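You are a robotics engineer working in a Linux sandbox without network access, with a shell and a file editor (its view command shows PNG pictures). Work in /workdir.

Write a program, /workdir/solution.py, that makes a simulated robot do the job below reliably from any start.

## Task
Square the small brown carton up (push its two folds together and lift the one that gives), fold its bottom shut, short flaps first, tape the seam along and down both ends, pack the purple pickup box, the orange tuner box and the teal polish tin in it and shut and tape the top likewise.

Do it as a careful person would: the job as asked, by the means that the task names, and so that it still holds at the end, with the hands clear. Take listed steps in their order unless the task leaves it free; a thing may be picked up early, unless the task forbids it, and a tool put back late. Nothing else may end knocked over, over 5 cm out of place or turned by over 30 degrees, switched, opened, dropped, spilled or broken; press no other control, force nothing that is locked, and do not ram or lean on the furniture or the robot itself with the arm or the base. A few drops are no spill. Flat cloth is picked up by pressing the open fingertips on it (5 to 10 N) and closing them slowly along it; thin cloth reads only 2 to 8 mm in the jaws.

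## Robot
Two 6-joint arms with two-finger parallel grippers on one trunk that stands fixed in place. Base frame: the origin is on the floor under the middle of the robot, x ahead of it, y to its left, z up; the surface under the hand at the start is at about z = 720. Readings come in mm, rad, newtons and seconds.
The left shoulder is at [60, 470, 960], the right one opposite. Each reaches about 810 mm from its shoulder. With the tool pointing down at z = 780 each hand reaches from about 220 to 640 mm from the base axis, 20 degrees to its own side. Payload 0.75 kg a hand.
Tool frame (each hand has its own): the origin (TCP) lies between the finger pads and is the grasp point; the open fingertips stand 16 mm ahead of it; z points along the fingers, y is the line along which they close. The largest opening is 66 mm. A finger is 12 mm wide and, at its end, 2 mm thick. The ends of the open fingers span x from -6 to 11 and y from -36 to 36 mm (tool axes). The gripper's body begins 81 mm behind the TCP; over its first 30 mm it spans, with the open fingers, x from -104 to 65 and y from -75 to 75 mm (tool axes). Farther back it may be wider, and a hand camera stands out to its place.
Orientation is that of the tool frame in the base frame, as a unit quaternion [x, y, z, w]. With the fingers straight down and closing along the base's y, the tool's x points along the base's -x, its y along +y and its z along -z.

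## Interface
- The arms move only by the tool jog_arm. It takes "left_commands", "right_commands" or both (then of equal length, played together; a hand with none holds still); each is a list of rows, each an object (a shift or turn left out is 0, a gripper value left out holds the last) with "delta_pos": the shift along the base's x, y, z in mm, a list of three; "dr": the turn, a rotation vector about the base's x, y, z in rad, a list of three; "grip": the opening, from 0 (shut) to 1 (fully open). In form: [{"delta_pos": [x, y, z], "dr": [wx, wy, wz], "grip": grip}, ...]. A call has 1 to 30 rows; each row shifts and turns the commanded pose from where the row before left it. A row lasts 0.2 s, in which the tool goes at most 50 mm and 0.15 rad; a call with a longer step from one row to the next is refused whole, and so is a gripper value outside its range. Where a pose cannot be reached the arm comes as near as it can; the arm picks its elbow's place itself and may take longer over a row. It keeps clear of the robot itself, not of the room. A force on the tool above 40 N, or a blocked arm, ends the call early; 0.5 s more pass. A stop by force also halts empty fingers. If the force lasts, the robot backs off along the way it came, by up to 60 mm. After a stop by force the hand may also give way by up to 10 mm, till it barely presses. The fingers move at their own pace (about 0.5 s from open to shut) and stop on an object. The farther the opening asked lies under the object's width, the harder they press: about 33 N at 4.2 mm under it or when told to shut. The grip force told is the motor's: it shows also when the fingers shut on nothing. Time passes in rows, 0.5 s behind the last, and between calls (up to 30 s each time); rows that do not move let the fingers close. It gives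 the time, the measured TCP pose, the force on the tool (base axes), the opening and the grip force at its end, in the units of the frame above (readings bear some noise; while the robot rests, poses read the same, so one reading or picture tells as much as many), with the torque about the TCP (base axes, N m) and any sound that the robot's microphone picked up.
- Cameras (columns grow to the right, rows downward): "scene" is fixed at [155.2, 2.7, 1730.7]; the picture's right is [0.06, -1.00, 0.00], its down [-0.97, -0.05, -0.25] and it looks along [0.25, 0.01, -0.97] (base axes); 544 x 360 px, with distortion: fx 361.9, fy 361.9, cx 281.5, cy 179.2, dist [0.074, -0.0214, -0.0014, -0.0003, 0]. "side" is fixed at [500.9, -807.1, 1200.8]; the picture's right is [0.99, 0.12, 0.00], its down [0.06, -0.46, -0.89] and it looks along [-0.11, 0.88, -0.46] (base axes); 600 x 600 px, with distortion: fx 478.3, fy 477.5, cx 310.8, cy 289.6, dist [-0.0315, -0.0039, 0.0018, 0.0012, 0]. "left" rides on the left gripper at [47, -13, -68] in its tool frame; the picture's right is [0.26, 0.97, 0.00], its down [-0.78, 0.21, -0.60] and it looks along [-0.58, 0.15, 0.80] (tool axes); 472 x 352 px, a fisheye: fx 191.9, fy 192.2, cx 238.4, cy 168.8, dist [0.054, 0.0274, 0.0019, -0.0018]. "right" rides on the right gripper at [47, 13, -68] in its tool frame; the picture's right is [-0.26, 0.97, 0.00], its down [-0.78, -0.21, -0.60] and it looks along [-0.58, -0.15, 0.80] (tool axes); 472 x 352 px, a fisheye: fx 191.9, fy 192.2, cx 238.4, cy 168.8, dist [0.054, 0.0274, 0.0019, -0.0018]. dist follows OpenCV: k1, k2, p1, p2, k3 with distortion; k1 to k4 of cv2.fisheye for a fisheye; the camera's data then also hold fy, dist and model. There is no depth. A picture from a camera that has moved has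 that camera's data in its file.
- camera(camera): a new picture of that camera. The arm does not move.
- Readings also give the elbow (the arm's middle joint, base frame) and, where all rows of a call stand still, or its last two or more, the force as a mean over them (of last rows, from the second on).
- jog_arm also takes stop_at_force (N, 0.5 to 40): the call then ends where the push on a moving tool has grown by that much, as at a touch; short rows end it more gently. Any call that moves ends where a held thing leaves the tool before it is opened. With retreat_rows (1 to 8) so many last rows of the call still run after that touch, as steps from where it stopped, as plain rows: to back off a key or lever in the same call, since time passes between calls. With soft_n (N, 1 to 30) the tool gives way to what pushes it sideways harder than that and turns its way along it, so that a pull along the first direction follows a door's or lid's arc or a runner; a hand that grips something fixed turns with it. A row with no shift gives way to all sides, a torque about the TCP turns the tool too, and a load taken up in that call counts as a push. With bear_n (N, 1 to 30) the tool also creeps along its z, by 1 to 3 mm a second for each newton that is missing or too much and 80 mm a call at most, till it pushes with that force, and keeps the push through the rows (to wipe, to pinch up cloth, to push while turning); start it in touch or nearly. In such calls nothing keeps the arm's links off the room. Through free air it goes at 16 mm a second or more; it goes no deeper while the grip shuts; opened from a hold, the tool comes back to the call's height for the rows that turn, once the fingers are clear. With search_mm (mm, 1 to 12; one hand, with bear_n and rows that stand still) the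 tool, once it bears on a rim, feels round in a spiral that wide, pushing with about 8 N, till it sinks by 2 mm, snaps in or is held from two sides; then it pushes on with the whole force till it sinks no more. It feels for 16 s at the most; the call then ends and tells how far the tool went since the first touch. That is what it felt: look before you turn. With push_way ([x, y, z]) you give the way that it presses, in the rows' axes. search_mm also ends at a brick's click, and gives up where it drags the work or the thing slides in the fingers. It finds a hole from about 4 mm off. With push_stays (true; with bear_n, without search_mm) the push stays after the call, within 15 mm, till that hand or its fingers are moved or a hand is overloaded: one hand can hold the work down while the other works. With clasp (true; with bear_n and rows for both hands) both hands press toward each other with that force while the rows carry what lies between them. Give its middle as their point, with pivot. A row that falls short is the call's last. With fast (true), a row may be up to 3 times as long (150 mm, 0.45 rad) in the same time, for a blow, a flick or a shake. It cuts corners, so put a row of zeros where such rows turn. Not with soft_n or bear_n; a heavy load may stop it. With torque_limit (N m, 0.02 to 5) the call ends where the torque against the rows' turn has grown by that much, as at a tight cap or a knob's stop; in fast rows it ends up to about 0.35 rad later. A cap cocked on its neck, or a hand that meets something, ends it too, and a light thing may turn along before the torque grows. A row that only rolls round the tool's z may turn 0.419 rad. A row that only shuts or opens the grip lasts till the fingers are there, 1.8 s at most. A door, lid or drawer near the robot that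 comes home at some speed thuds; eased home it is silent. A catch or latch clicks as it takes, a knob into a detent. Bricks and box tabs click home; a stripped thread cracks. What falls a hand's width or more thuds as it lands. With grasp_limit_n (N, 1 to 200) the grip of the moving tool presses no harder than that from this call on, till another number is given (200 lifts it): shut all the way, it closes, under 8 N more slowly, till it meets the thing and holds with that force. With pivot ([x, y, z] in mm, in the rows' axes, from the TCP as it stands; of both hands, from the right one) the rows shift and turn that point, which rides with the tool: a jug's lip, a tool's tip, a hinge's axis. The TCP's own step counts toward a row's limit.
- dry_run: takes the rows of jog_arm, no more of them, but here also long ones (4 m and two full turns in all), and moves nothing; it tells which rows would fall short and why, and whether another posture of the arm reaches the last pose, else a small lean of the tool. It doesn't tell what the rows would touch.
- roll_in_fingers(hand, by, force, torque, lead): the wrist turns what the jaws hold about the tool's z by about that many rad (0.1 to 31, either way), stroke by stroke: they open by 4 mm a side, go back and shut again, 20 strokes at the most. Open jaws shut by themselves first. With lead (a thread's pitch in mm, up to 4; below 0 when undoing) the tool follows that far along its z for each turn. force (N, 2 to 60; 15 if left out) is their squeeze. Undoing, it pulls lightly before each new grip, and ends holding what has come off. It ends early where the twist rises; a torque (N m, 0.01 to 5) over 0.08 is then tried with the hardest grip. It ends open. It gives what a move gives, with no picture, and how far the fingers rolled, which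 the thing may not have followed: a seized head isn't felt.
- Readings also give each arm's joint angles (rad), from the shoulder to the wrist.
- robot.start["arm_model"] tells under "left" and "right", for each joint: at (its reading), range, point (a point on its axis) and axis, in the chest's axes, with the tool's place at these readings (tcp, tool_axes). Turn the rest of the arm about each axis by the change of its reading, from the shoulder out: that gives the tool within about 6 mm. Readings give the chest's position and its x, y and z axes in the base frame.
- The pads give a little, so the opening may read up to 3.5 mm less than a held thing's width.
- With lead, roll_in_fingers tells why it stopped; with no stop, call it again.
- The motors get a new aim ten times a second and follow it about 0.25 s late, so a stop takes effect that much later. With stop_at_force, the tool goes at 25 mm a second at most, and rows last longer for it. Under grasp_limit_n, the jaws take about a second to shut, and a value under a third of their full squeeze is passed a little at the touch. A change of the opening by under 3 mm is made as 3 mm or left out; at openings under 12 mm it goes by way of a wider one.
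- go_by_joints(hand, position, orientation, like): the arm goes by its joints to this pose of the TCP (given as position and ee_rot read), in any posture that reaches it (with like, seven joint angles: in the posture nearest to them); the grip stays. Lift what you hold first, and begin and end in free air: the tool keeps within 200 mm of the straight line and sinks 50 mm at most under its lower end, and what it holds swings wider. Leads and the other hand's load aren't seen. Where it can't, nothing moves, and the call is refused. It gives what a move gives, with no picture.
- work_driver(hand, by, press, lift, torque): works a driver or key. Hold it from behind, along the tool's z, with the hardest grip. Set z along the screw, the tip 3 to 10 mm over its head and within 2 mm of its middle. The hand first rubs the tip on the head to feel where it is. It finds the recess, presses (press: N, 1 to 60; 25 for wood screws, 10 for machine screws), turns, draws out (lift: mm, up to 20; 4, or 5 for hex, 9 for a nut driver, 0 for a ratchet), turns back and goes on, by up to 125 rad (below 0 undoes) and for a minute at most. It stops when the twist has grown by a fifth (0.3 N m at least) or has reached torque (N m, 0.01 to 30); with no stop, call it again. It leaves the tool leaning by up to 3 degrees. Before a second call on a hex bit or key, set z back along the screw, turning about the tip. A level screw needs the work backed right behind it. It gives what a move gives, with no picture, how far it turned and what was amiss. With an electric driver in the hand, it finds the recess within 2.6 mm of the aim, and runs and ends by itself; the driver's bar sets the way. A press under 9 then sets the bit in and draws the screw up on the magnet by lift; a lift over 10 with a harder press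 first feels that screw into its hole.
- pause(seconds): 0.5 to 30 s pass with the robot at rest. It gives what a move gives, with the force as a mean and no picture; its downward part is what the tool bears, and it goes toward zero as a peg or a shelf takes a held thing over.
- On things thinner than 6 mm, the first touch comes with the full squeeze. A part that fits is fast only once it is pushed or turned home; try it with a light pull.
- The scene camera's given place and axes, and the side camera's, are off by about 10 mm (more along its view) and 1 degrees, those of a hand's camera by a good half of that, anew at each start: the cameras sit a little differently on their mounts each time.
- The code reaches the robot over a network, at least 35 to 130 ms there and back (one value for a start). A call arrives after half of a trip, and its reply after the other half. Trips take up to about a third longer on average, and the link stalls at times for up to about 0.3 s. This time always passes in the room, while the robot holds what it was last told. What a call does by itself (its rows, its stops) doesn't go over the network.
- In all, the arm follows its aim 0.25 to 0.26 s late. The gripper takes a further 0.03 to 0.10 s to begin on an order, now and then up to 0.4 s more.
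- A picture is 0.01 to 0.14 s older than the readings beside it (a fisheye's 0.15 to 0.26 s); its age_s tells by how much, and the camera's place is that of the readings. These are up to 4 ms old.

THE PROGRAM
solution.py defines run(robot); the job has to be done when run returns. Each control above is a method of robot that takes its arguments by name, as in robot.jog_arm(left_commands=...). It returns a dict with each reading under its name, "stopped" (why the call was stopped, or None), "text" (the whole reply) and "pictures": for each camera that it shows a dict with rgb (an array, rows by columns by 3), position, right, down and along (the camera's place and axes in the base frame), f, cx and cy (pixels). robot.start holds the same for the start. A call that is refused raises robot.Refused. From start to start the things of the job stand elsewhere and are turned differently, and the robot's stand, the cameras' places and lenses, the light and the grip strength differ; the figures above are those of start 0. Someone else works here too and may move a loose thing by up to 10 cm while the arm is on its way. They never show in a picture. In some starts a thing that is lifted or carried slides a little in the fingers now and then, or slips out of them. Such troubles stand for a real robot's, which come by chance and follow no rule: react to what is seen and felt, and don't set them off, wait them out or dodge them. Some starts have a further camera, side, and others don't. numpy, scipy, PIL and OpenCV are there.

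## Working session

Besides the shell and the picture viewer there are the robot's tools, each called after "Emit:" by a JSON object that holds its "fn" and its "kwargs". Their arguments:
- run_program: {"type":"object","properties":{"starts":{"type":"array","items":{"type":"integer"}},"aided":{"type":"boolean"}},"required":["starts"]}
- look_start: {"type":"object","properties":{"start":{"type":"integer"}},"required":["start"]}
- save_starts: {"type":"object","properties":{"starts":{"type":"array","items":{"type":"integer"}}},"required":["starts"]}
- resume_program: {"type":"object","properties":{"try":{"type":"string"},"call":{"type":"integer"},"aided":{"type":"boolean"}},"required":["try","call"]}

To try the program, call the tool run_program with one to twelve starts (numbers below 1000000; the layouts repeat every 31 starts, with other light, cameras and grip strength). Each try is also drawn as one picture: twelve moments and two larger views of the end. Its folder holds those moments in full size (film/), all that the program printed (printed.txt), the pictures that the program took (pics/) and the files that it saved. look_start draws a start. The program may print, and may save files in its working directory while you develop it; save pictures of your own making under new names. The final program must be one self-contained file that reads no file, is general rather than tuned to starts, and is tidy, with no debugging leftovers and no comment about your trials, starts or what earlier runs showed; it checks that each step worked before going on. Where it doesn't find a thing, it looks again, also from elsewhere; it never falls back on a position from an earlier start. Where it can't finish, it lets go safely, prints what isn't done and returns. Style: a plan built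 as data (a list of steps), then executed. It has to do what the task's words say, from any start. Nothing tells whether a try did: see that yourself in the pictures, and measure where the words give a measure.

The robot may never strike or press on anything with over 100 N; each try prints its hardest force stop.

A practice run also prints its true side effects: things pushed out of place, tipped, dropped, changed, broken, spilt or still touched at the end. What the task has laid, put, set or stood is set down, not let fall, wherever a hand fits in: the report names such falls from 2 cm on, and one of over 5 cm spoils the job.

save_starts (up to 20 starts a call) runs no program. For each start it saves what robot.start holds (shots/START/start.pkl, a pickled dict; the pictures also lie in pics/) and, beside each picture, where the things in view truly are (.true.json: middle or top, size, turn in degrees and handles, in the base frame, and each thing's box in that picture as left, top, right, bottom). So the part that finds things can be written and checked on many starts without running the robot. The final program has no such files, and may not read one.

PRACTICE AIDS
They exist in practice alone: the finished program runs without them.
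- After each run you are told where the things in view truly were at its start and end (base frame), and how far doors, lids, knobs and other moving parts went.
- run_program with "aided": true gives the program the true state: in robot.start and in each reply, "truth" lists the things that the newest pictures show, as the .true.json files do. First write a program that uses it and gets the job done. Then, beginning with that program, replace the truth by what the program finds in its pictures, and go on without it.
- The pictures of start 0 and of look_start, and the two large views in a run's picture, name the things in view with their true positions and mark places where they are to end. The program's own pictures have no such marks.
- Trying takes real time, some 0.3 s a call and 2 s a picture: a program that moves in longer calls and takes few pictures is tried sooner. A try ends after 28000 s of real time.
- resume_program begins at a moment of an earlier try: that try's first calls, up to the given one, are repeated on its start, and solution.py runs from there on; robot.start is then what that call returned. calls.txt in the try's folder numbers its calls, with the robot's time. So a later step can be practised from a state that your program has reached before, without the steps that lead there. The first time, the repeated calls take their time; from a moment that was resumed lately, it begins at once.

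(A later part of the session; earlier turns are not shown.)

```bash
cd /workdir; cat src/f_job.py src/y_plan.py
```

```text
# ---------------------------------------------------------------------------------------------------------------------
# What is known of the bench, and the moves and looks that all steps share
# ---------------------------------------------------------------------------------------------------------------------
PARK = (285, 552, 1090, 20, 10, 0)
LOOKOUTS = [(450, 200, 920, -80, 50, 160), (280, -30, 940, 10, 25, -5), (330, 100, 970, -30, 20, 0),
            (420, 220, 920, -125, 35, -35), (270, -30, 930, 20, 50, -130), (260, 290, 920, -80, 30, -25)]


def posture(hand, row):
    """Joint angles for a row of x, y, z, azimuth, tilt and roll of the left hand; mirrored for the right one."""
    x, y, z, toward, tilt, roll = row
    return hand.track([Pose(vec(x, y * hand.side, z), aim(toward * hand.side, tilt, roll * hand.side))], False)[0][0]


def lack(have, ample):
    """A cost that is 0 where there is ample room and 1 where there is none."""
    return max(0.0, 1 - have / ample) ** 2


def strain(hand, poses, boxes):
    """The cost of following the poses past the boxes, and the joint angles to begin with."""
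    options, steps = [], in_step({hand: poses}, 200, 50)[hand]
    hardest = int(np.argmax([norm(pose.force) for pose in steps]))
    for flipped in (False, True):
        q, room = hand.track(steps, flipped)
        cost = lack(room, 0.2) + 0.02 * (flipped != (hand.joints[4] < 0))
        if cost < 30:
            stretch = norm(hand.pose(q[hardest] + hand.give(q[hardest], steps[hardest])).p - hand.pose(q[hardest]).p)
            cost += lack(62 - stretch, 12) + lack(hand.clearance(q, boxes, max(pose.gap or 0 for pose in poses)).min(), 25)
        options.append((cost, q[0]))
    return min(options, key=lambda option: option[0])


def room_for(thing, boxes):
    """How far the thing keeps off the boxes, seen from above."""
    corners = np.array([box.corners() for box in thing.boxes()])[:, BOX_EDGES]
    points = corners[:, :, :1] + (corners[:, :, 1:] - corners[:, :, :1]) * np.linspace(0, 1, 5)[:, None]
    return min(replace(box, size=box.size + Z * 400).distance(points).min() for box in boxes)


def descend(cost, values, steps):
    """Values near the given ones at which the cost is low, by trying ever shorter steps along each of them."""
    values = np.array(values, float)
    best = cost(values)
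    for size in (1, 0.5, 0.25):
        for _ in range(6):
            tries = [values + step * size for step in np.concatenate([np.diag(steps), -np.diag(steps)])]
            costs = [cost(attempt) for attempt in tries]
            if min(costs) >= best:
                break
            best, values = min(costs), tries[int(np.argmin(costs))]
    return best, values


def minimise(cost, *ranges):
    """The least cost and its values, from the best few points of a grid."""
    starts = sorted(product(*ranges), key=cost)[:3]
    return min((descend(cost, start, [(r[1] - r[0]) / 2 for r in ranges]) for start in starts), key=lambda found: found[0])


class Job(Rig):
    def __init__(self, robot):
        super().__init__(robot)
        self.errors = {name: np.zeros(6) for name in ('scene', 'side') if name in robot.start['pictures']}
        self.things, self.leaflet, self.calibrated = {}, [], False
        self.gun_home, self.gun_left, self.gun_astray = None, None, False

    @property
    def carton(self):
        return self.things['carton']

    def resting(self, *but):
        """The things that no hand holds."""
        return [thing for name, thing in self.things.items() if name not in (*but, self.left.holds, self.right.holds)]

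    def obstacles(self, *but):
        return self.leaflet + [box for thing in self.resting(*but) for box in thing.boxes()]

    def views(self, *hands, fixed=None):
        """New pictures from the hands' cameras and from those that stand still."""
        if hands:
            self.wait(0.5)
        return [view_of(self.call('camera', camera=name)['pictures'][name], name, self.hands, self.errors.get(name))
                for name in [*(self.errors if fixed is None else fixed), *(hand.name for hand in hands)]]

    def go(self, hand, joints, gap=JAWS):
        """Go through free air to the joint angles, round the carton rather than between its flaps."""
        self.swing(hand, joints, self.obstacles() + [thing.hull() for thing in self.resting() if isinstance(thing, Carton)], gap)

    def park(self, *hands):
        for hand in hands or self.hands:
            if np.abs(posture(hand, PARK) - hand.joints).max() > 0.15:
                self.go(hand, posture(hand, PARK))

    def reach(self, hand, poses, *touched):
        """Go to the first pose in a posture from which the hand can follow the rest."""
        cost, q = strain(hand, poses, self.obstacles(*touched))
        if cost > 2.5:
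            raise Trouble(f'the {hand.name} hand has no room for its next move')
        self.go(hand, q, poses[0].gap)

    def grasp(self, hand, what, least, most, force=200):
        self.grip({hand: 0}, grasp_limit_n=force)
        if not least < hand.gap < most:
            raise Trouble(f'the {what} is not between the fingers')
        hand.holds = what

    def effort(self, paths, *touched):
        boxes = self.obstacles(*touched)
        return sum(strain(hand, poses, boxes)[0] for hand, poses in paths.items())

    def both(self, pairs):
        """Paths for the two hands from pairs of poses."""
        return {hand: list(poses) for hand, poses in zip(self.hands, zip(*pairs))}

    def look(self, name, views, guesses=(), radius=0, angle=0):
        """Bring a thing's place up to date, searching so far round the guesses. False if it is not seen there."""
        guesses = list(guesses or [self.things[name]])
        if radius:
            afar, yaws = [view for view in views if not view.hand], np.arange(-angle, angle + 1, 3)
            peaks = sorted((peak for guess in guesses for peak in sweep(guess, afar, radius, yaws)), key=lambda peak: -peak[0])
            guesses = guesses[:1] + [guess for _, guess in peaks[:5]]
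        (found,), result = best_fit(guesses, views, self.resting(name, 'board'))
        seen = result.match > (0.4 if name == 'carton' and self.calibrated else 0.3) and result.count > 12
        if seen:
            self.things[name] = found
        self.noted(name, found, result)
        return seen

    def see(self, name, *guesses):
        """Find a thing again, with the hands out of the way."""
        self.park()
        views = self.views()
        if not any(self.look(name, views, guesses, radius, angle) for radius, angle in ((39, 15), (126, 36), (220, 90))):
            raise Trouble(f'the {name} is not where or as it should be')
        return self.things[name]

    def check(self, name, *hands):
        """A last look at a thing from the hands that are about to touch it."""
        before = self.things[name]
        if not self.look(name, self.views(*hands)) or norm(self.things[name].middle - before.middle) > 20:
            raise Trouble(f'the {name} has moved')
        return self.things[name]

    def find(self, name, thing, around, radius):
        """Look for a thing that lies flat: with the hands parked, then from elsewhere, and at last farther round."""
        def all_views():
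            self.park()
            yield self.views(self.right if name == 'gun' else self.left)
            for hand, row in product(self.hands, LOOKOUTS[1:3]):
                self.park(self.other(hand))
                self.go(hand, posture(hand, row))
                yield self.views(hand, fixed=())

        tried = []
        for views in all_views():
            if self.spot_in(views, name, thing, around, radius):
                return
            tried.append(views)
        if not any(self.spot_in(views, name, thing, around, 2.5 * radius) for views in tried):
            raise Trouble(f'the {name} is not to be seen')

    def find_again(self, name):
        """Find a box, the tin or the gun near its last place, on the board or beside it."""
        self.find(name, self.things[name], self.things[name].middle, 170)
        thing, (board,) = self.things[name], self.things['board'].boxes()
        if name in goods():
            raised = board.distance(at_height(thing.middle, board.middle[2])) < 0
            self.things[name] = replace(thing, middle=thing.laid().middle + Z * board.size[2] * raised)
            self.park()
            self.look(name, self.views(self.left))
        return self.things[name]

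    def masked(self, view, name):
        """The view without the other things, which might be taken for the named one."""
        view = copy(view)
        view.usable = view.usable.copy()
        for box in self.obstacles(name, 'board', *(goods() if name == 'board' else ())):
            view.leave_out(box.corners(), 0)
        return view

    def spot_in(self, views, name, thing, around, radius):
        """Whether the thing shows by its colours in any of the views from above, and then by its edges in all of them."""
        guesses = [guess for view in views if view.name != 'side' for guess in spot(thing, self.masked(view, name), around, radius)]
        return bool(guesses) and self.look(name, views, guesses)


def survey(job):
    """Find all things, and learn from them where the cameras and the fingertips truly are."""
    job.things.clear()
    job.park()
    fixed = job.views()
    job.leaflet = find_leaflet(fixed[0])
    wanted = [('carton', flat_carton(), vec(400, -150, 0), 280), ('board', order_board(), vec(420, 200, 0), 280),
              *((name, thing, vec(420, 200, 0), 330) for name, thing in goods().items())]
    for name, *search in wanted:
        if not job.spot_in(fixed[:1], name, *search):
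            job.find(name, *search)
            job.park()
    views = list(fixed)
    for hand in job.hands:
        for row in LOOKOUTS:
            job.go(hand, posture(hand, row))
            views += job.views(hand, fixed=())
        job.park(hand)
    marks = ['carton', 'board', 'purple box', 'orange box']
    fitted, offs = calibrate([job.things[name] for name in marks], views, job.hands)
    if fixed[0] not in offs or min(sum(view.hand is hand for view in offs) for hand in job.hands) < 4:
        raise Trouble('the pictures do not agree with each other')
    job.errors = {view.name: offs[view] for view in fixed if view in offs}
    job.things.update(zip(marks, fitted))
    job.calibrated = True
    views = job.views()
    for name, *search in wanted:
        if name not in marks or not job.look(name, views):
            job.find(name, *search)
    job.find('gun', Gun(vec(0, 0, TABLE + 29), np.eye(3)), vec(420, -470, 0), 240)
    job.gun_home = job.gun_left = job.things['gun']


# ---------------------------------------------------------------------------------------------------------------------
# The plan
# ---------------------------------------------------------------------------------------------------------------------
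ATTEMPTS = 5
PLAN = [
    ('look round and calibrate', survey),
    ('square the carton up', square_up),
    ('stand it on end', stand_up),
    ('fold the short bottom flaps', fold_short_flaps),
    ('fold the long bottom flaps', fold_long_flaps),
    ('tape the bottom', tape),
    ('leave the gun where it was', straighten_gun),
    ('turn the carton over', turn_over),
    ('pack the purple box', pack, 'purple box'),
    ('pack the orange box', pack, 'orange box'),
    ('pack the tin', pack, 'tin'),
    ('fold the short top flaps', fold_short_flaps),
    ('fold the long top flaps', fold_long_flaps),
    ('tape the top', tape),
    ('leave the gun where it was', straighten_gun),
]


def let_go_safely(job):
    """Put down what the hands hold, and draw them back the way their fingers point."""
    job.release(job.right)
    if job.right.holds == 'gun' and job.right.held and job.right.gap > 10:
        lift_off(job)
        put_gun_back(job)
    job.release(job.left)
    for hand in sorted(job.hands, key=lambda hand: bool(hand.held)):
        name = hand.holds
        job.gun_astray |= name == 'gun'
        if hand.held and hand.gap < 10:
            job.things[name] = hand.held.carried(hand.at).laid()
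            job.let_go(hand, JAWS)
        elif hand.held:
            high = max(hand.at.p[2], CARRYING)
            job.move({hand: [replace(pose, p=at_height(pose.p, high)) for pose in (hand.at, hand.source)]}, speed=100)
            set_down(job, hand, name, hand.source)
        elif name:
            job.let_go(hand, min(JAWS, hand.gap + 30))
        if hand.clearance(hand.joints[None], job.obstacles())[0] < 25:
            job.move({hand: [hand.goal.back(60), hand.goal.back(60) + Z * 50]}, speed=60)
        job.park(hand)


def find_carton(job):
    """Find the carton again, however far it stands open or its upper flaps are folded."""
    carton = job.carton
    job.see('carton', carton, *(map(carton.sheared, SHEARS) if carton.lying else
                                [carton.bent(long, short, long, short) for long, short in ((0, 0), (0, 54), (52, 87), (90, 90))]))


def attempt(job, what, do, *arguments):
    """Do a step, and after any trouble look afresh and try again. False if it cannot be done."""
    for number in range(ATTEMPTS):
        try:
            if number and 'carton' in job.things:
                find_carton(job)
            if job.gun_astray:
                recover_gun(job)
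            do(job, *arguments)
            return True
        except Exception as trouble:
            print(f'{what}: {trouble}')
            job.noted_trouble(trouble)
        for _ in range(3):
            try:
                let_go_safely(job)
                break
            except Exception as trouble:
                print(f'letting go: {trouble}')
    return False


def run(robot):
    job = Job(robot)
    for number, step in enumerate(PLAN):
        if not attempt(job, *step):
            print('Not done: ' + '; '.join(what for what, *_ in PLAN[number:]))
            return
    print('The carton is packed, shut and taped.')
```

```bash
cd /workdir; cat src/h_flaps.py
```

```text
# ---------------------------------------------------------------------------------------------------------------------
# Folding the upper flaps of the standing carton
# ---------------------------------------------------------------------------------------------------------------------
HANDED = 1
STANCES = list(product((0, -8, 8), (54, 48, 60)))


def pinching(carton, wall, roll, bend):
    """The hand's pose with a short flap, bent so far, between its fingers."""
    hinge, out = carton.hinge(wall)
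    return Pose(hinge + Z * (FLAP - 20), aim(azimuth(out) + roll, 0)).turned(np.cross(out, Z), bend, hinge)


def set_in_place(job, goal, wall=RIGHT, bend=0):
    """Carry the carton by a short flap to the goal, then bend that flap in while turning its wall square."""
    def path(carton, roll):
        first = carton.bends[carton.upper_end, wall]
        pinch, end = (pinching(place, wall, roll, first) for place in (carton, goal.sheared(carton.shear)))
        bent = [pinching(goal.sheared(shear), wall, roll, angle)
                for shear, angle in np.linspace((carton.shear, first), (95, bend), 5)[1:] if bend]
        return [replace(pinch.back(60), gap=36), pinch, pinch + Z * 14, end + Z * 14, end, *bent]

    hand = job.right
    roll = min((90, -90), key=lambda roll: job.effort({hand: path(job.carton, roll)}, 'carton'))
    job.reach(hand, path(job.carton, roll), 'carton')
    above, pinch, lifted, over, down, *bent = path(job.check('carton', hand), roll)
    job.settle({hand: above.toward(pinch, 0.25)}, speed=70)
    job.move({hand: pinch}, speed=60)
    job.grasp(hand, 'flap', 0.3, 8)
    job.settle({hand: [lifted, over]}, speed=60, spin=20)
    job.move({hand: down}, speed=25)
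    sh(job, 'down', hand)
    if bend:
        job.move({hand: bent}, spin=16)
        job.wait(3)
        sh(job, 'bent', hand)
        job.move({hand: pinching(goal.sheared(92), wall, roll, bend * 0.55)}, spin=18)
    job.let_go(hand, 40)
    job.shift({hand: -hand.at.R[:, 2] * 80}, speed=80)
    bends = job.carton.bends[job.carton.upper_end].copy()
    bends[wall] = max(bends[wall], bend * 0.55)
    job.see('carton', *(goal.bent(*bends).sheared(shear) for shear in ((88, 79) if bend else (90,))))


def from_end(carton, hand, stance, depth, side, height, roll=0, gap=0, force=(0, 0, 0)):
    """A hand that reaches in from its own end of the carton, swerved and tilted by the stance.

    Its inner fingertip lies so far in from that end, in from the hand's own long flap, and above the hinges."""
    along = carton.axes[:, 0] * hand.side
    inward = np.cross(Z, along) * HANDED
    R = aim(azimuth(along) + stance[0], stance[1])
    point = carton.middle + along * (depth - LONG / 2) + inward * (side - SHORT / 2) + Z * (LONG_HINGE + height)
    return Pose.touching(point, turn(np.cross(Z, inward), roll) @ R, TIP + Y * np.sign(R[:, 1] @ inward) * gap / 2, gap,
                         along * force[0] + inward * force[1] - Z * force[2])


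def short_push(carton, hand, stance):
    bend = carton.bends[carton.upper_end, LEFT if hand.side > 0 else RIGHT]
    arc = [from_end(carton, hand, stance, 45 * sind(angle) - 5 * cosd(angle), 70, 45 * cosd(angle) + 7 * sind(angle) - 3.5,
                    force=(push * cosd(angle), 0, push * sind(angle)))
           for angle, push in (*zip((0, 15, 30), (0, 0, 1) if bend > 15 else (3, 6, 5)), (50, 2), (70, 3), (90, 4), (104, 4))]
    under = [from_end(carton, hand, stance, depth, 70, height) for depth, height in (
        ((-75, 90), (-70, 24)) if bend < -12 else ((-35, 90), (-25, 42)))]
    return [*under, *arc, from_end(carton, hand, stance, 5, 70, 45), from_end(carton, hand, stance, -35, 70, 90)]


def spreading(carton, hand, stance):
    """Shut fingers inside a long flap, which bend it out of the short flaps' way."""
    return [from_end(carton, hand, (stance[0], stance[1] - 8), *place) for place in (
        (85, 30, 130), (100, 28, 52), (100, -20, 48), (100, 22, 55), (85, 22, 130))]


def forking(carton, hand, stance):
    """Open fingers astride a long flap: the inner one holds the short flap down, the outer one rolls the long flap over."""
    def on_rim(roll, gap, side, push, down=14):
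        pose = from_end(carton, hand, stance, 38, side, 0, roll, gap, (0, push, down))
        finger = gripper_parts(gap, hand.side)[0 if pose.contact[1] > 0 else 1] @ pose.R.T + pose.p - pose.point()
        tips, roots, along = finger[:4], finger[8:12], carton.axes[:, 0] * hand.side
        share = (-38 - tips @ along) / ((roots - tips) @ along)
        return pose + -Z * ((tips + (roots - tips) * share[:, None])[:, 2].min() + 2)

    return [from_end(carton, hand, stance, *place, gap=JAWS) for place in ((-35, 34, 90), (-25, 34, 36), (20, 34, 30))] + [
        on_rim(*stage) for stage in ((0, 66, 34, 0), (22, 66, 35, 1), (36, 64, 37, 4), (46, 57, 39, 5), (54, 46, 42, 4),
                                     (58, 35, 44, 3), (61, 24, 46, 2), (61, 24, 46, 0, 0), (60, 36, 45, 0, 0),
                                     (58, 48, 43, 0, 0), (56, 60, 42, 0, 0))] + [
        from_end(carton, hand, stance, depth, 42, height, 56, 60) for depth, height in ((38, 9), (-30, 14), (-40, 70))]


def long_push(carton, hand, stance):
    stance = (stance[0], stance[1] - 8)
    arc = [from_end(carton, hand, stance, 100, 46 * sind(bend) - 4 * cosd(bend), 46 * cosd(bend) + 7 * sind(bend),
                    force=(0, push * cosd(bend), push * sind(bend)))
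           for bend, push in ((15, 0), (30, 2), (45, 4), (60, 5), (75, 6), (90, 8))]
    return [from_end(carton, hand, stance, 70, -20, 120), from_end(carton, hand, stance, 100, -12, 55), *arc,
            from_end(carton, hand, stance, 100, 5, 60), from_end(carton, hand, stance, 60, -10, 130)]


def take_stance(job, moves):
    """Bring both hands to where they can best make the moves, and give their paths after a last look."""
    stances = {}
    for hand in job.hands:
        stances[hand] = min(STANCES, key=lambda stance: job.effort({hand: moves(job.carton, hand, stance)}, 'carton')
                            + STANCES.index(stance) / 50)
        job.reach(hand, moves(job.carton, hand, stances[hand]), 'carton')
    log('  stances', *stances.values())
    carton = job.check('carton', *job.hands)
    return list(zip(*(moves(carton, hand, stances[hand]) for hand in job.hands)))


def follow(job, pairs, bearing=False, **options):
    """Move both hands on, then make up for how far each has been pushed aside. Bearing hands find their own height."""
    job.move(job.both(pairs), **options)
    sh(job, '', *job.hands)
    for hand in job.hands:
        hand.sag = hand.sag - np.clip(at_height(hand.miss, 0) * 0.4, -3, 3)
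        if bearing:
            hand.learn(Z * np.clip(hand.miss[2], -5, 5))


def see_short_flaps(job):
    """The bends of the upper flaps, where each short one may lean out, stand upright or be folded."""
    carton = job.see('carton')
    front, _, back, _ = carton.bends[carton.upper_end]
    guesses = [carton.bent(front, right, back, left) for right, left in product((-35, 0, 28, 58), repeat=2)]
    job.look('carton', job.views(), [carton, *guesses])
    return job.carton.bends[carton.upper_end]


def spread_long_flaps(job):
    _, inside, out, back, clear = take_stance(job, spreading)
    job.settle(job.both([inside]), speed=70)
    follow(job, [out], speed=30)
    job.move(job.both([back, clear]), speed=70)
    job.see('carton', job.carton.bent(*job.carton.bends[job.carton.upper_end] * (0, 1, 0, 1) - (8, 0, 8, 0)))


def push_short_flaps(job):
    """Whether both short flaps give way to a push from either end, and stay folded."""
    start, ready, *arc, back, clear = take_stance(job, short_push)
    job.settle(job.both([ready]))
    follow(job, arc[:3], speed=25)
    if sum(hand.miss @ job.carton.axes[:, 0] * -hand.side for hand in job.hands) > 24:
        job.move(job.both([ready, start]), speed=60)
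    else:
        follow(job, arc[3:5], speed=30)
        follow(job, arc[5:], speed=30)
        job.wait(4)
        job.release(*job.hands)
        job.move(job.both([back, clear]), speed=80)
        job.things['carton'] = job.carton.bent(0, 58, 0, 58)
    return see_short_flaps(job)[[LEFT, RIGHT]].min() > 42


def fold_short_flaps(job):
    for wall in RIGHT, LEFT:
        if job.carton.upper_end == BOTTOM and (job.carton.bends[BOTTOM, wall] < 18 or job.carton.shear < 80):
            set_in_place(job, standing_carton(*site(job, *WORK), BOTTOM), wall, 51)
    if abs(job.carton.shear - 90) > 10:
        raise Trouble('the walls do not stand square')
    bring(job, *WORK)
    if see_short_flaps(job)[[FRONT, BACK]].max() > 8 or not push_short_flaps(job):
        spread_long_flaps(job)
        if not push_short_flaps(job):
            raise Trouble('a short flap has not stayed folded')


def fold_long_flaps(job):
    if min(job.carton.bends[job.carton.upper_end, [FRONT, BACK]]) < 27:
        _, ready, over, *rolls, loose, out, clear = take_stance(job, forking)
        job.settle(job.both([ready]))
        job.move(job.both([over]), speed=50)
        sags = [hand.sag for hand in job.hands]
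        for pair in rolls[:-4]:
            follow(job, [pair], bearing=True, speed=35, spin=20)
        job.wait(5)
        job.left.sag, job.right.sag = sags
        for pair in rolls[-4:]:
            job.move(job.both([pair]), speed=40)
            sh(job, 'eased', *job.hands)
        job.move(job.both([loose]), speed=30)
        sh(job, 'loose', *job.hands)
        job.move(job.both([out, clear]), speed=60)
        job.see('carton', *(job.carton.bent(*bends) for bends in ((33, 84, 33, 84), (15, 70, 15, 70))))
    _, ready, *arc, back, clear = take_stance(job, long_push)
    job.settle(job.both([ready]))
    for part in (arc[:2], arc[2:4], arc[4:]):
        follow(job, part, speed=30)
    job.wait(5)
    job.release(*job.hands)
    job.move(job.both([back, clear]), speed=80)
    bends = job.see('carton', *(job.carton.bent(*bends) for bends in ((54, 87, 54, 87), (30, 80, 30, 80)))).bends[job.carton.upper_end]
    if min(bends[[FRONT, BACK]]) < 42:
        raise Trouble('a long flap has not stayed folded')
```

```bash
cd /workdir; cat src/b_arm.py
```

```text
# ---------------------------------------------------------------------------------------------------------------------
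# The arms: kinematics, bulk and motion. Poses are true ones; the joints' zero errors are taken out on the way in and out.
# ---------------------------------------------------------------------------------------------------------------------
UPPER_ARM, FOREARM, WRIST, ELBOW_SET = 305.9, 300.0, 199.8, 0.1965
LOWEST, HIGHEST = vec(-3.0, -1.76, 0.09, -3.0, -1.78, -3.0), vec(3.0, 1.168, 3.05, 3.0, 2.145, 3.0)
STIFFNESS = vec(75, 265, 227, 40, 120, 11) * 1000
FRICTION = np.radians([0.2, 0.73, 0.5, 0.2, 0.2, 0.2])
JAWS = 66.0
TIP, TIP_LOW, TIP_HIGH = vec(2.5, 0, 16), vec(9, 0, 16), vec(-4, 0, 16)
PLATE = Box(vec(-60, 0, 777), np.eye(3), vec(480, 1300, 114))


class Trouble(Exception):
    """A step went wrong in a way that a fresh attempt may mend."""


@dataclass
class Pose:
    """A pose of the tool, with the opening in mm and the force that it is to exert at a point of the tool."""
    p: np.ndarray
    R: np.ndarray
    gap: float = None
    force: np.ndarray = (0, 0, 0)
    contact: np.ndarray = (0, 0, 0)

    @classmethod
    def touching(cls, point, R, contact=TIP, gap=None, force=(0, 0, 0)):
        return cls(point - R @ contact, R, gap, force, contact)

    def __add__(self, shift):
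        return replace(self, p=self.p + shift)

    def back(self, distance):
        return self + -self.R[:, 2] * distance

    def point(self, local=None):
        return self.p + self.R @ (self.contact if local is None else local)

    def toward(self, other, share):
        """The pose so far along the straight way of the other's point of contact."""
        a, b = self.point(other.contact), other.point()
        return Pose.touching(a + (b - a) * share, rotation(turn_between(self.R, other.R) * share) @ self.R, other.contact,
                             other.gap, np.multiply(self.force, 1 - share) + np.multiply(other.force, share))

    def turned(self, axis, angle, about):
        return replace(self, p=about + turn(axis, angle) @ (self.p - about), R=turn(axis, angle) @ self.R)


def in_step(paths, speed, spin):
    """Each hand's poses row by row, so that all reach their next pose together. The first pose is where it stands."""
    rows = {hand: path[:1] for hand, path in paths.items()}
    for i in range(1, max(map(len, paths.values()))):
        legs = {hand: (rows[hand][-1], path[min(i, len(path) - 1)]) for hand, path in paths.items()}
        seconds = max(max(norm(b.p - a.p) / speed, norm(turn_between(a.R, b.R)) / spin,
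                          norm(np.subtract(b.force, a.force)) * 2 / speed) for a, b in legs.values())
        count = max(1, int(np.ceil(seconds / 0.2 - 0.01)))
        for hand, (a, b) in legs.items():
            rows[hand] += [a.toward(b, share) for share in np.arange(1, count + 1) / count]
    return rows


def spin(axis, angles):
    """Matrices of turns, in radians, about the y axis (1) or the z axis (2)."""
    i, j = (axis + 1) % 3, (axis + 2) % 3
    m = np.zeros(np.shape(angles) + (3, 3))
    m[..., axis, axis], m[..., i, i], m[..., j, j] = 1, np.cos(angles), np.cos(angles)
    m[..., j, i], m[..., i, j] = np.sin(angles), -np.sin(angles)
    return m


def gripper_parts(gap, side):
    """Corner points, in the tool's axes, of the fingers, the rail, the two cameras and the motor."""
    def block(xs, ys, zs):
        return list(product(xs, ys, zs))

    fingers = [sum((block((2.5 - w, 2.5 + w), (s * gap / 2, s * (gap / 2 + t)), [z])
                    for z, w, t in ((16, 6.5, 2), (-17, 17, 12), (-50, 28, 22), (-81, 28, 30))), []) for s in (1, -1)]
    mount = [(x, y, z) for x, z in ((-101, -96), (-63, -113), (-111, -117), (-73, -140), (-30, -140)) for y in (-22, 22)]
    return [np.array(part, float) for part in (
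        *fingers, block((-35, 35), (-75, -25, 25, 75), (-81, -111)), mount,
        block((29, 65), (-13 * side - 18, -13 * side + 18), (-50, -86)), block((-32, 32), (-35, 35), (-125, -170)))]


class Hand:
    def __init__(self, name):
        self.name, self.side = name, 1 if name == 'left' else -1
        self.shoulder = vec(60, 470 * self.side, 960)
        self.zero_error, self.mount_error, self.bias, self.sag = np.zeros(6), np.zeros(6), np.zeros(3), np.zeros(3)
        self.reading = self.at = self.joints = self.force = self.gap = None
        self.goal = self.sent = self.aim = self.lag = None
        self.holds = self.held = self.source = None

    def read(self, reply):
        def value(key):
            return np.array(reply[f'{self.name}_{key}'], float)

        self.reading = Pose(value('position'), Rotation.from_quat(value('ee_rot')).as_matrix())
        self.joints = value('joint angles')[[0, 1, 3, 4, 5, 6]] + self.zero_error
        self.force, self.gap = value('ft_force'), float(value('opening'))
        true, told = self.pose(self.joints), self.pose(self.joints - self.zero_error)
        self.at = Pose(self.reading.p + true.p - told.p - self.bias, true.R @ told.R.T @ self.reading.R)

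    def halt(self, sent=None):
        """Go on from where the hand stands, after a move that did not run to its end."""
        self.goal, self.sent, self.aim, self.lag = self.at, sent or self.reading, self.joints, np.zeros(6)

    @property
    def miss(self):
        """How far the point of contact lies from where it was sent."""
        return self.at.point(self.goal.contact) - self.goal.point()

    @property
    def load(self):
        return self.held.boxes() if self.held else []

    def learn(self, error):
        """Take the readings to be off by so much more, as a touch or a look has shown."""
        self.bias, self.at, self.goal = self.bias + error, self.at + -error, self.goal + -error

    def links(self, q):
        """Elbow, wrist, TCP and the axes of forearm, wrist and tool at the joint angles."""
        base = spin(2, -self.side * q[..., 0])
        elbow = self.shoulder + (base @ spin(1, q[..., 1] + ELBOW_SET))[..., 2] * UPPER_ARM
        forearm = base @ spin(1, q[..., 1] + q[..., 2])
        wrist, rolled = elbow + forearm[..., 2] * FOREARM, forearm @ spin(2, -self.side * q[..., 3])
        tool = rolled @ spin(1, q[..., 4]) @ spin(2, -self.side * q[..., 5])
        return elbow, wrist, wrist + tool[..., 2] * WRIST, forearm, rolled, tool

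    def pose(self, q):
        links = self.links(q)
        return Pose(links[2], links[5])

    def span(self, pose):
        """How far the wrist is from the shoulder. Near its full stretch of 606 mm the arm grows slack."""
        return norm(pose.back(WRIST).p - self.shoulder)

    def solve(self, places, axes, flipped):
        """Joint angles for a run of poses, with the wrist bent one way or the other, and the reach left over in mm."""
        w = places - axes[..., 2] * WRIST - self.shoulder
        toward, span = np.arctan2(w[:, 1], w[:, 0]), norm(w)
        bend = np.arccos(np.clip((span ** 2 - UPPER_ARM ** 2 - FOREARM ** 2) / (2 * UPPER_ARM * FOREARM), -1, 0.995))
        lift = np.arctan2(norm(w[:, :2]), w[:, 2]) - np.arctan2(FOREARM * np.sin(bend), UPPER_ARM + FOREARM * np.cos(bend))
        m = (spin(2, toward) @ spin(1, lift + bend)).transpose(0, 2, 1) @ axes
        s = -1 if flipped else 1
        q = np.column_stack([-self.side * toward, lift - ELBOW_SET, bend + ELBOW_SET,
                             -self.side * np.arctan2(s * m[:, 1, 2], s * m[:, 0, 2]),
                             s * np.arccos(np.clip(m[:, 2, 2], -1, 1)),
                             -self.side * np.arctan2(s * m[:, 2, 1], -s * m[:, 2, 0])])
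        return np.unwrap(q, axis=0), 600 - span

    def joints_near(self, pose, near):
        options = [self.solve(pose.p[None], pose.R[None], flipped)[0][0] for flipped in (False, True)]
        return min((near + wrap(q - near, 2 * np.pi) for q in options), key=lambda q: np.abs(q - near).sum())

    def track(self, poses, flipped):
        """The joint angles along the poses, and the least room that they leave to a joint's end or a wild swing."""
        q, spare = self.solve(np.array([pose.p for pose in poses]), np.array([pose.R for pose in poses]), flipped)
        told = q - self.zero_error
        jump = np.abs(np.diff(q, axis=0, prepend=q[:1])).max()
        return q, min((told - LOWEST).min(), (HIGHEST - told).min(), spare.min() / 100, 0.7 - jump)

    def bulk(self, q, gap=JAWS):
        """Points on the gripper, its load and the forearm for each row of joint angles, and how thick each is."""
        elbow, wrist, tcp, _, _, tool = self.links(q)
        local = np.concatenate(gripper_parts(gap, self.side) + [box.corners() for box in self.load])
        arm = [wrist + (elbow - wrist) * share for share in np.linspace(0, 1, 6)]
        points = np.concatenate([tcp[:, None] + local @ tool.transpose(0, 2, 1), np.stack(arm, 1)], 1)
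        return points, np.r_[np.zeros(len(local)), np.full(6, 42)]

    def clearance(self, q, boxes, gap=JAWS):
        """How near the arm comes to any of the boxes, for each row of joint angles."""
        points, thick = self.bulk(q, gap)
        return np.min([(box.distance(points) - thick).min(1) for box in [PLATE, *boxes]], axis=0)

    def boxes(self, q=None):
        """The gripper, its load and the forearm as obstacles for the other arm."""
        elbow, wrist, tcp, forearm, _, tool = self.links(self.joints if q is None else q)
        parts = [Box((part.max(0) + part.min(0)) / 2, np.eye(3), np.ptp(part, axis=0))
                 for part in gripper_parts(20 if self.held else JAWS, self.side)]
        return [Box(tcp + tool @ box.middle, tool @ box.axes, box.size) for box in parts + self.load] + [
            Box((elbow + wrist) / 2, forearm, vec(80, 80, FOREARM + 80))]

    def give(self, q, goal):
        """How far the soft joints yield to the goal's force and to the weight of the load."""
        elbow, wrist, _, forearm, rolled, tool = self.links(q)
        axes = [-self.side * Z, forearm[:, 1], forearm[:, 1], -self.side * forearm[:, 2], rolled[:, 1], -self.side * tool[:, 2]]
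        pivots = np.array([self.shoulder, self.shoulder, elbow, wrist, wrist, wrist])
        moments = np.cross(goal.point() - pivots, goal.force)
        if self.held:
            moments += np.cross(goal.point(self.held.middle) - pivots, Z * self.held.weight)
        return (moments * axes).sum(1) / STIFFNESS

    def commands(self, goals):
        """What to ask for so that the arm passes through the goals with their forces, despite softness and friction."""
        q, asked = self.joints, []
        for goal in goals:
            q = self.joints_near(goal + (self.bias + self.sag), q)
            aim = q + self.give(q, goal)
            self.goal, self.aim, self.lag = goal, aim, np.clip(self.lag + 8 * (aim - self.aim), -FRICTION, FRICTION)
            told = aim + self.lag - self.zero_error
            asked.append(replace(self.pose(told + np.clip(told.clip(LOWEST, HIGHEST) - told, -0.06, 0.06)), gap=goal.gap))
        return asked


class Rig:
    """Both arms. Moves take a dict from a hand to a pose or a list of poses."""

    def __init__(self, robot):
        self.robot, self.left, self.right = robot, Hand('left'), Hand('right')
        self.hands, self.reply, self.sounds = (self.left, self.right), robot.start, ''
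        for hand in self.hands:
            hand.read(robot.start)
            hand.halt()

    def other(self, hand):
        return self.right if hand is self.left else self.left

    def call(self, name, **arguments):
        reply = getattr(self.robot, name)(**arguments)
        if 'left_position' in reply:
            self.reply = reply
            for hand in self.hands:
                hand.read(reply)
        self.sounds += ' '.join(re.findall(r'heard: (.*)', reply['text']))
        return reply

    def wait(self, seconds):
        self.call('pause', seconds=seconds)

    def send(self, commands, **options):
        """Play commanded poses, a row each. True if a touch that was asked for ended the move."""
        rows = in_step({hand: [hand.sent, *poses] for hand, poses in commands.items()}, 245, 42)
        for first in range(0, len(rows[next(iter(rows))]) - 1, 30):
            parts = {hand: poses[first:first + 31] for hand, poses in rows.items()}
            reply = self.call('jog_arm', **options, **{f'{hand.name}_commands': [
                {'delta_pos': (b.p - a.p).tolist(), 'dr': np.radians(turn_between(a.R, b.R)).tolist(),
                 **({} if b.gap is None else {'grip': float(np.clip(b.gap / JAWS, 0, 1))})}
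                for a, b in zip(part, part[1:])] for hand, part in parts.items()})
            short = re.search(r'out of reach[^\n]*?row (\d+)', reply['text'])
            touched = re.search(r'row (\d+).*as was asked', reply['stopped'] or '')
            brushed = re.search(r'row (\d+) \((\w+) hand.*left the tool', reply['stopped'] or '')
            if brushed and not getattr(self, brushed[2]).holds:
                for hand in parts:
                    hand.sent = hand.reading
                return self.send({hand: poses[first + int(brushed[1]):] for hand, poses in rows.items()}, **options)
            for hand, part in parts.items():
                if touched:
                    a, b = part[int(touched[1]) - 1:][:2]
                    way = unit(b.p - a.p)
                    hand.halt(Pose(a.p + way * ((hand.reading.p - a.p) @ way), b.R))
                    hand.sag = hand.sag - way * min(0, hand.sag @ way)
                elif f'{hand.name} hand out of reach' in reply['text']:
                    hand.halt()
                elif short:
                    hand.halt(part[int(short[1])])
                else:
                    hand.sent = part[-1]
            if touched:
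                return True
            if reply['stopped']:
                for hand in self.hands:
                    hand.halt()
            if reply['stopped'] or short:
                raise Trouble(reply['stopped'] or 'a pose was out of reach')
        return False

    def move(self, goals, speed=150, spin=35, **options):
        paths = {hand: [hand.goal, *(poses if isinstance(poses, list) else [poses])] for hand, poses in goals.items()}
        return self.send({hand: hand.commands(rows[1:]) for hand, rows in in_step(paths, speed, spin).items()}, **options)

    def shift(self, shifts, **options):
        return self.move({hand: replace(hand.goal + by, gap=None, force=(0, 0, 0)) for hand, by in shifts.items()}, **options)

    def grip(self, gaps, **options):
        self.send({hand: [replace(hand.sent, gap=gap)] for hand, gap in gaps.items()}, **options)

    def let_go(self, hand, gap):
        hand.holds = hand.held = None
        self.grip({hand: gap})

    def settle(self, goals, within=2.0, rounds=2, **options):
        """Move, then take up the sag that the readings show."""
        self.move(goals, **options)
        for _ in range(rounds):
            off = {hand: replace(hand.goal, gap=None) for hand in goals if norm(hand.miss) > within}
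            if not off:
                break
            for hand in off:
                hand.sag = np.clip(hand.sag - hand.miss, -30, 30)
            self.move(off)

    def release(self, *hands):
        """Stop pushing, and stay where the hands are."""
        for hand in hands:
            hand.sag = np.zeros(3)
        self.move({hand: hand.at for hand in hands}, speed=60)

    def touch(self, hand, way, expected, beyond=12, force=3):
        """Feel along the way for something that should lie so far ahead. A stop well short of it is only friction."""
        start = hand.at.p
        for _ in range(3):
            self.shift({hand: way * 2.5}, speed=12)
            if not self.shift({hand: way * (expected + beyond - (hand.at.p - start) @ way)}, speed=12, stop_at_force=force):
                return False
            if (hand.at.p - start) @ way > expected - 8:
                break
            force += 1.5
        return True

    def feel(self, hand, pose, way=-Z):
        """Move on till the hand touches as it would in the pose, and learn from that where it is."""
        if not self.touch(hand, way, (pose.p - hand.at.p) @ way):
            raise Trouble(f'the {hand.name} hand does not touch where it should')
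        hand.learn(way * ((hand.at.p - pose.p) @ way))

    def routes(self, hand, goal, boxes):
        """Ways by the joints to the goal's joint angles, with the shoulder drawn back more or less, the best first."""
        boxes, found = [*boxes, *self.other(hand).boxes(), Box(vec(500, 0, TABLE - 50), np.eye(3), vec(2e3, 3e3, 100))], []
        for lifts in product((0, 0.14, 0.3, 0.5), repeat=2):
            stops = [q - vec(0, lift, 0, 0, 0, 0) for q, lift in zip((hand.joints, goal), lifts)]
            legs = [np.linspace(a, b, int(np.abs(b - a).max() / 0.09) + 2)
                    for a, b in zip([hand.joints, *stops], [*stops, goal])]
            room = hand.clearance(np.concatenate(legs), boxes)
            gone = np.cumsum(np.abs(np.diff(np.concatenate(legs), axis=0, prepend=[hand.joints])).max(1))
            wanted = np.minimum(np.minimum(room[0] - 4 + gone * 60, room[-1] - 4 + (gone[-1] - gone) * 60), 40)
            flips = stops[0][4] * stops[1][4] < 0
            fault = max(0, (wanted - room).max(), flips * (70 - hand.clearance(legs[1], boxes).min()) / 2)
            found.append((fault + 4 * sum(lifts), fault, flips, legs))
        return [route[1:] for route in sorted(found, key=lambda route: route[0])]

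    def by_joints(self, hand, joints):
        """Leave the way to the robot. False if it finds none."""
        told = joints - hand.zero_error
        pose = hand.pose(told)
        try:
            reply = self.call('go_by_joints', hand=hand.name, position=pose.p.tolist(),
                              orientation=Rotation.from_matrix(pose.R).as_quat().tolist(), like=np.insert(told, 2, 0).tolist())
        except self.robot.Refused:
            return False
        hand.halt(None if reply['stopped'] else pose)
        if reply['stopped']:
            raise Trouble(reply['stopped'])
        return True

    def swing(self, hand, goal, boxes, gap=None, speed=220):
        """Go through free air to the goal's joint angles."""
        hand.learn(-hand.bias)
        hand.sag, hand.goal = np.zeros(3), hand.at
        for fault, flips, legs in self.routes(hand, goal, boxes)[:6]:
            if fault > 28:
                break
            out, across, back = [[replace(hand.pose(q), gap=gap) for q in leg[1:]] for leg in legs]
            if not flips:
                self.move({hand: out + across + back}, speed, 40)
                return
            self.move({hand: out}, speed, 40)
            if self.by_joints(hand, legs[1][-1]):
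                self.move({hand: back}, speed, 40)
                return
        raise Trouble(f'the {hand.name} arm finds no free way')
```

```bash
cd /workdir; sed -n 270,345p runs/093_start110/log.txt | cut -c1-230; ls runs/093_start110 runs/093_start110/film
```

```text
runs/093_start110:
calls.txt
film
film.png
log.txt
marks.pkl
pics
printed.txt
s0003_scene.pkl
s0004_side.pkl
s0007_left.pkl
s0010_left.pkl
s0013_left.pkl
s0016_left.pkl
s0020_left.pkl
s0024_left.pkl
s0028_right.pkl
s0031_right.pkl
s0034_right.pkl
s0037_right.pkl
s0041_right.pkl
s0045_right.pkl
s0047_scene.pkl
s0048_side.pkl
s0050_scene.pkl
s0051_side.pkl
s0052_left.pkl
s0054_scene.pkl
s0055_side.pkl
s0056_right.pkl
s0059_scene.pkl
s0060_side.pkl
s0074_scene.pkl
s0075_side.pkl
s0077_scene.pkl
s0078_side.pkl
s0088_scene.pkl
s0089_side.pkl
s0092_scene.pkl
s0093_side.pkl
s0108_scene.pkl
s0109_side.pkl
s0112_scene.pkl
s0113_side.pkl
s0129_scene.pkl
s0130_side.pkl
s0133_scene.pkl
s0134_side.pkl
s0149_scene.pkl
s0150_side.pkl
s0154_scene.pkl
s0155_side.pkl
s0156_left.pkl
s0157_right.pkl
s0180_scene.pkl
s0181_side.pkl
s0183_scene.pkl
s0184_side.pkl
s0191_scene.pkl
s0192_side.pkl
s0197_scene.pkl
s0198_side.pkl
s0199_right.pkl
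s0214_scene.pkl
s0215_side.pkl
s0218_scene.pkl
s0219_side.pkl
s0220_right.pkl
s0233_scene.pkl
s0234_side.pkl
s0237_scene.pkl
s0238_side.pkl
s0239_right.pkl
s0252_scene.pkl
s0253_side.pkl
s0254_scene.pkl
s0255_side.pkl
s0256_scene.pkl
s0257_side.pkl
s0261_scene.pkl
s0262_side.pkl
s0263_left.pkl
s0264_right.pkl
s0275_scene.pkl
s0276_side.pkl
s0277_scene.pkl
s0278_side.pkl
s0282_scene.pkl
s0283_side.pkl
s0284_left.pkl
s0285_right.pkl
s0294_scene.pkl
s0295_side.pkl
s0299_scene.pkl
s0300_side.pkl
s0301_left.pkl
s0302_right.pkl
s0314_scene.pkl
s0315_side.pkl
s0316_scene.pkl
s0317_side.pkl
s0322_scene.pkl
s0323_side.pkl
s0324_left.pkl
s0325_right.pkl
s0331_scene.pkl
s0332_side.pkl
s0337_scene.pkl
s0338_side.pkl
s0339_left.pkl
s0340_right.pkl
s0346_scene.pkl
s0347_side.pkl
s0352_scene.pkl
s0353_side.pkl
s0354_left.pkl
s0355_right.pkl
s0361_scene.pkl
s0362_side.pkl
s0367_scene.pkl
s0368_side.pkl
s0369_left.pkl
s0370_right.pkl
s0377_scene.pkl
s0378_side.pkl
s0379_left.pkl
s0380_right.pkl
solution.py

runs/093_start110/film:
00_0s.png
01_48s.png
02_135s.png
03_193s.png
04_321s.png
05_425s.png
06_488s.png
07_530s.png
08_609s.png
09_655s.png
10_696s.png
11_705s.png
```

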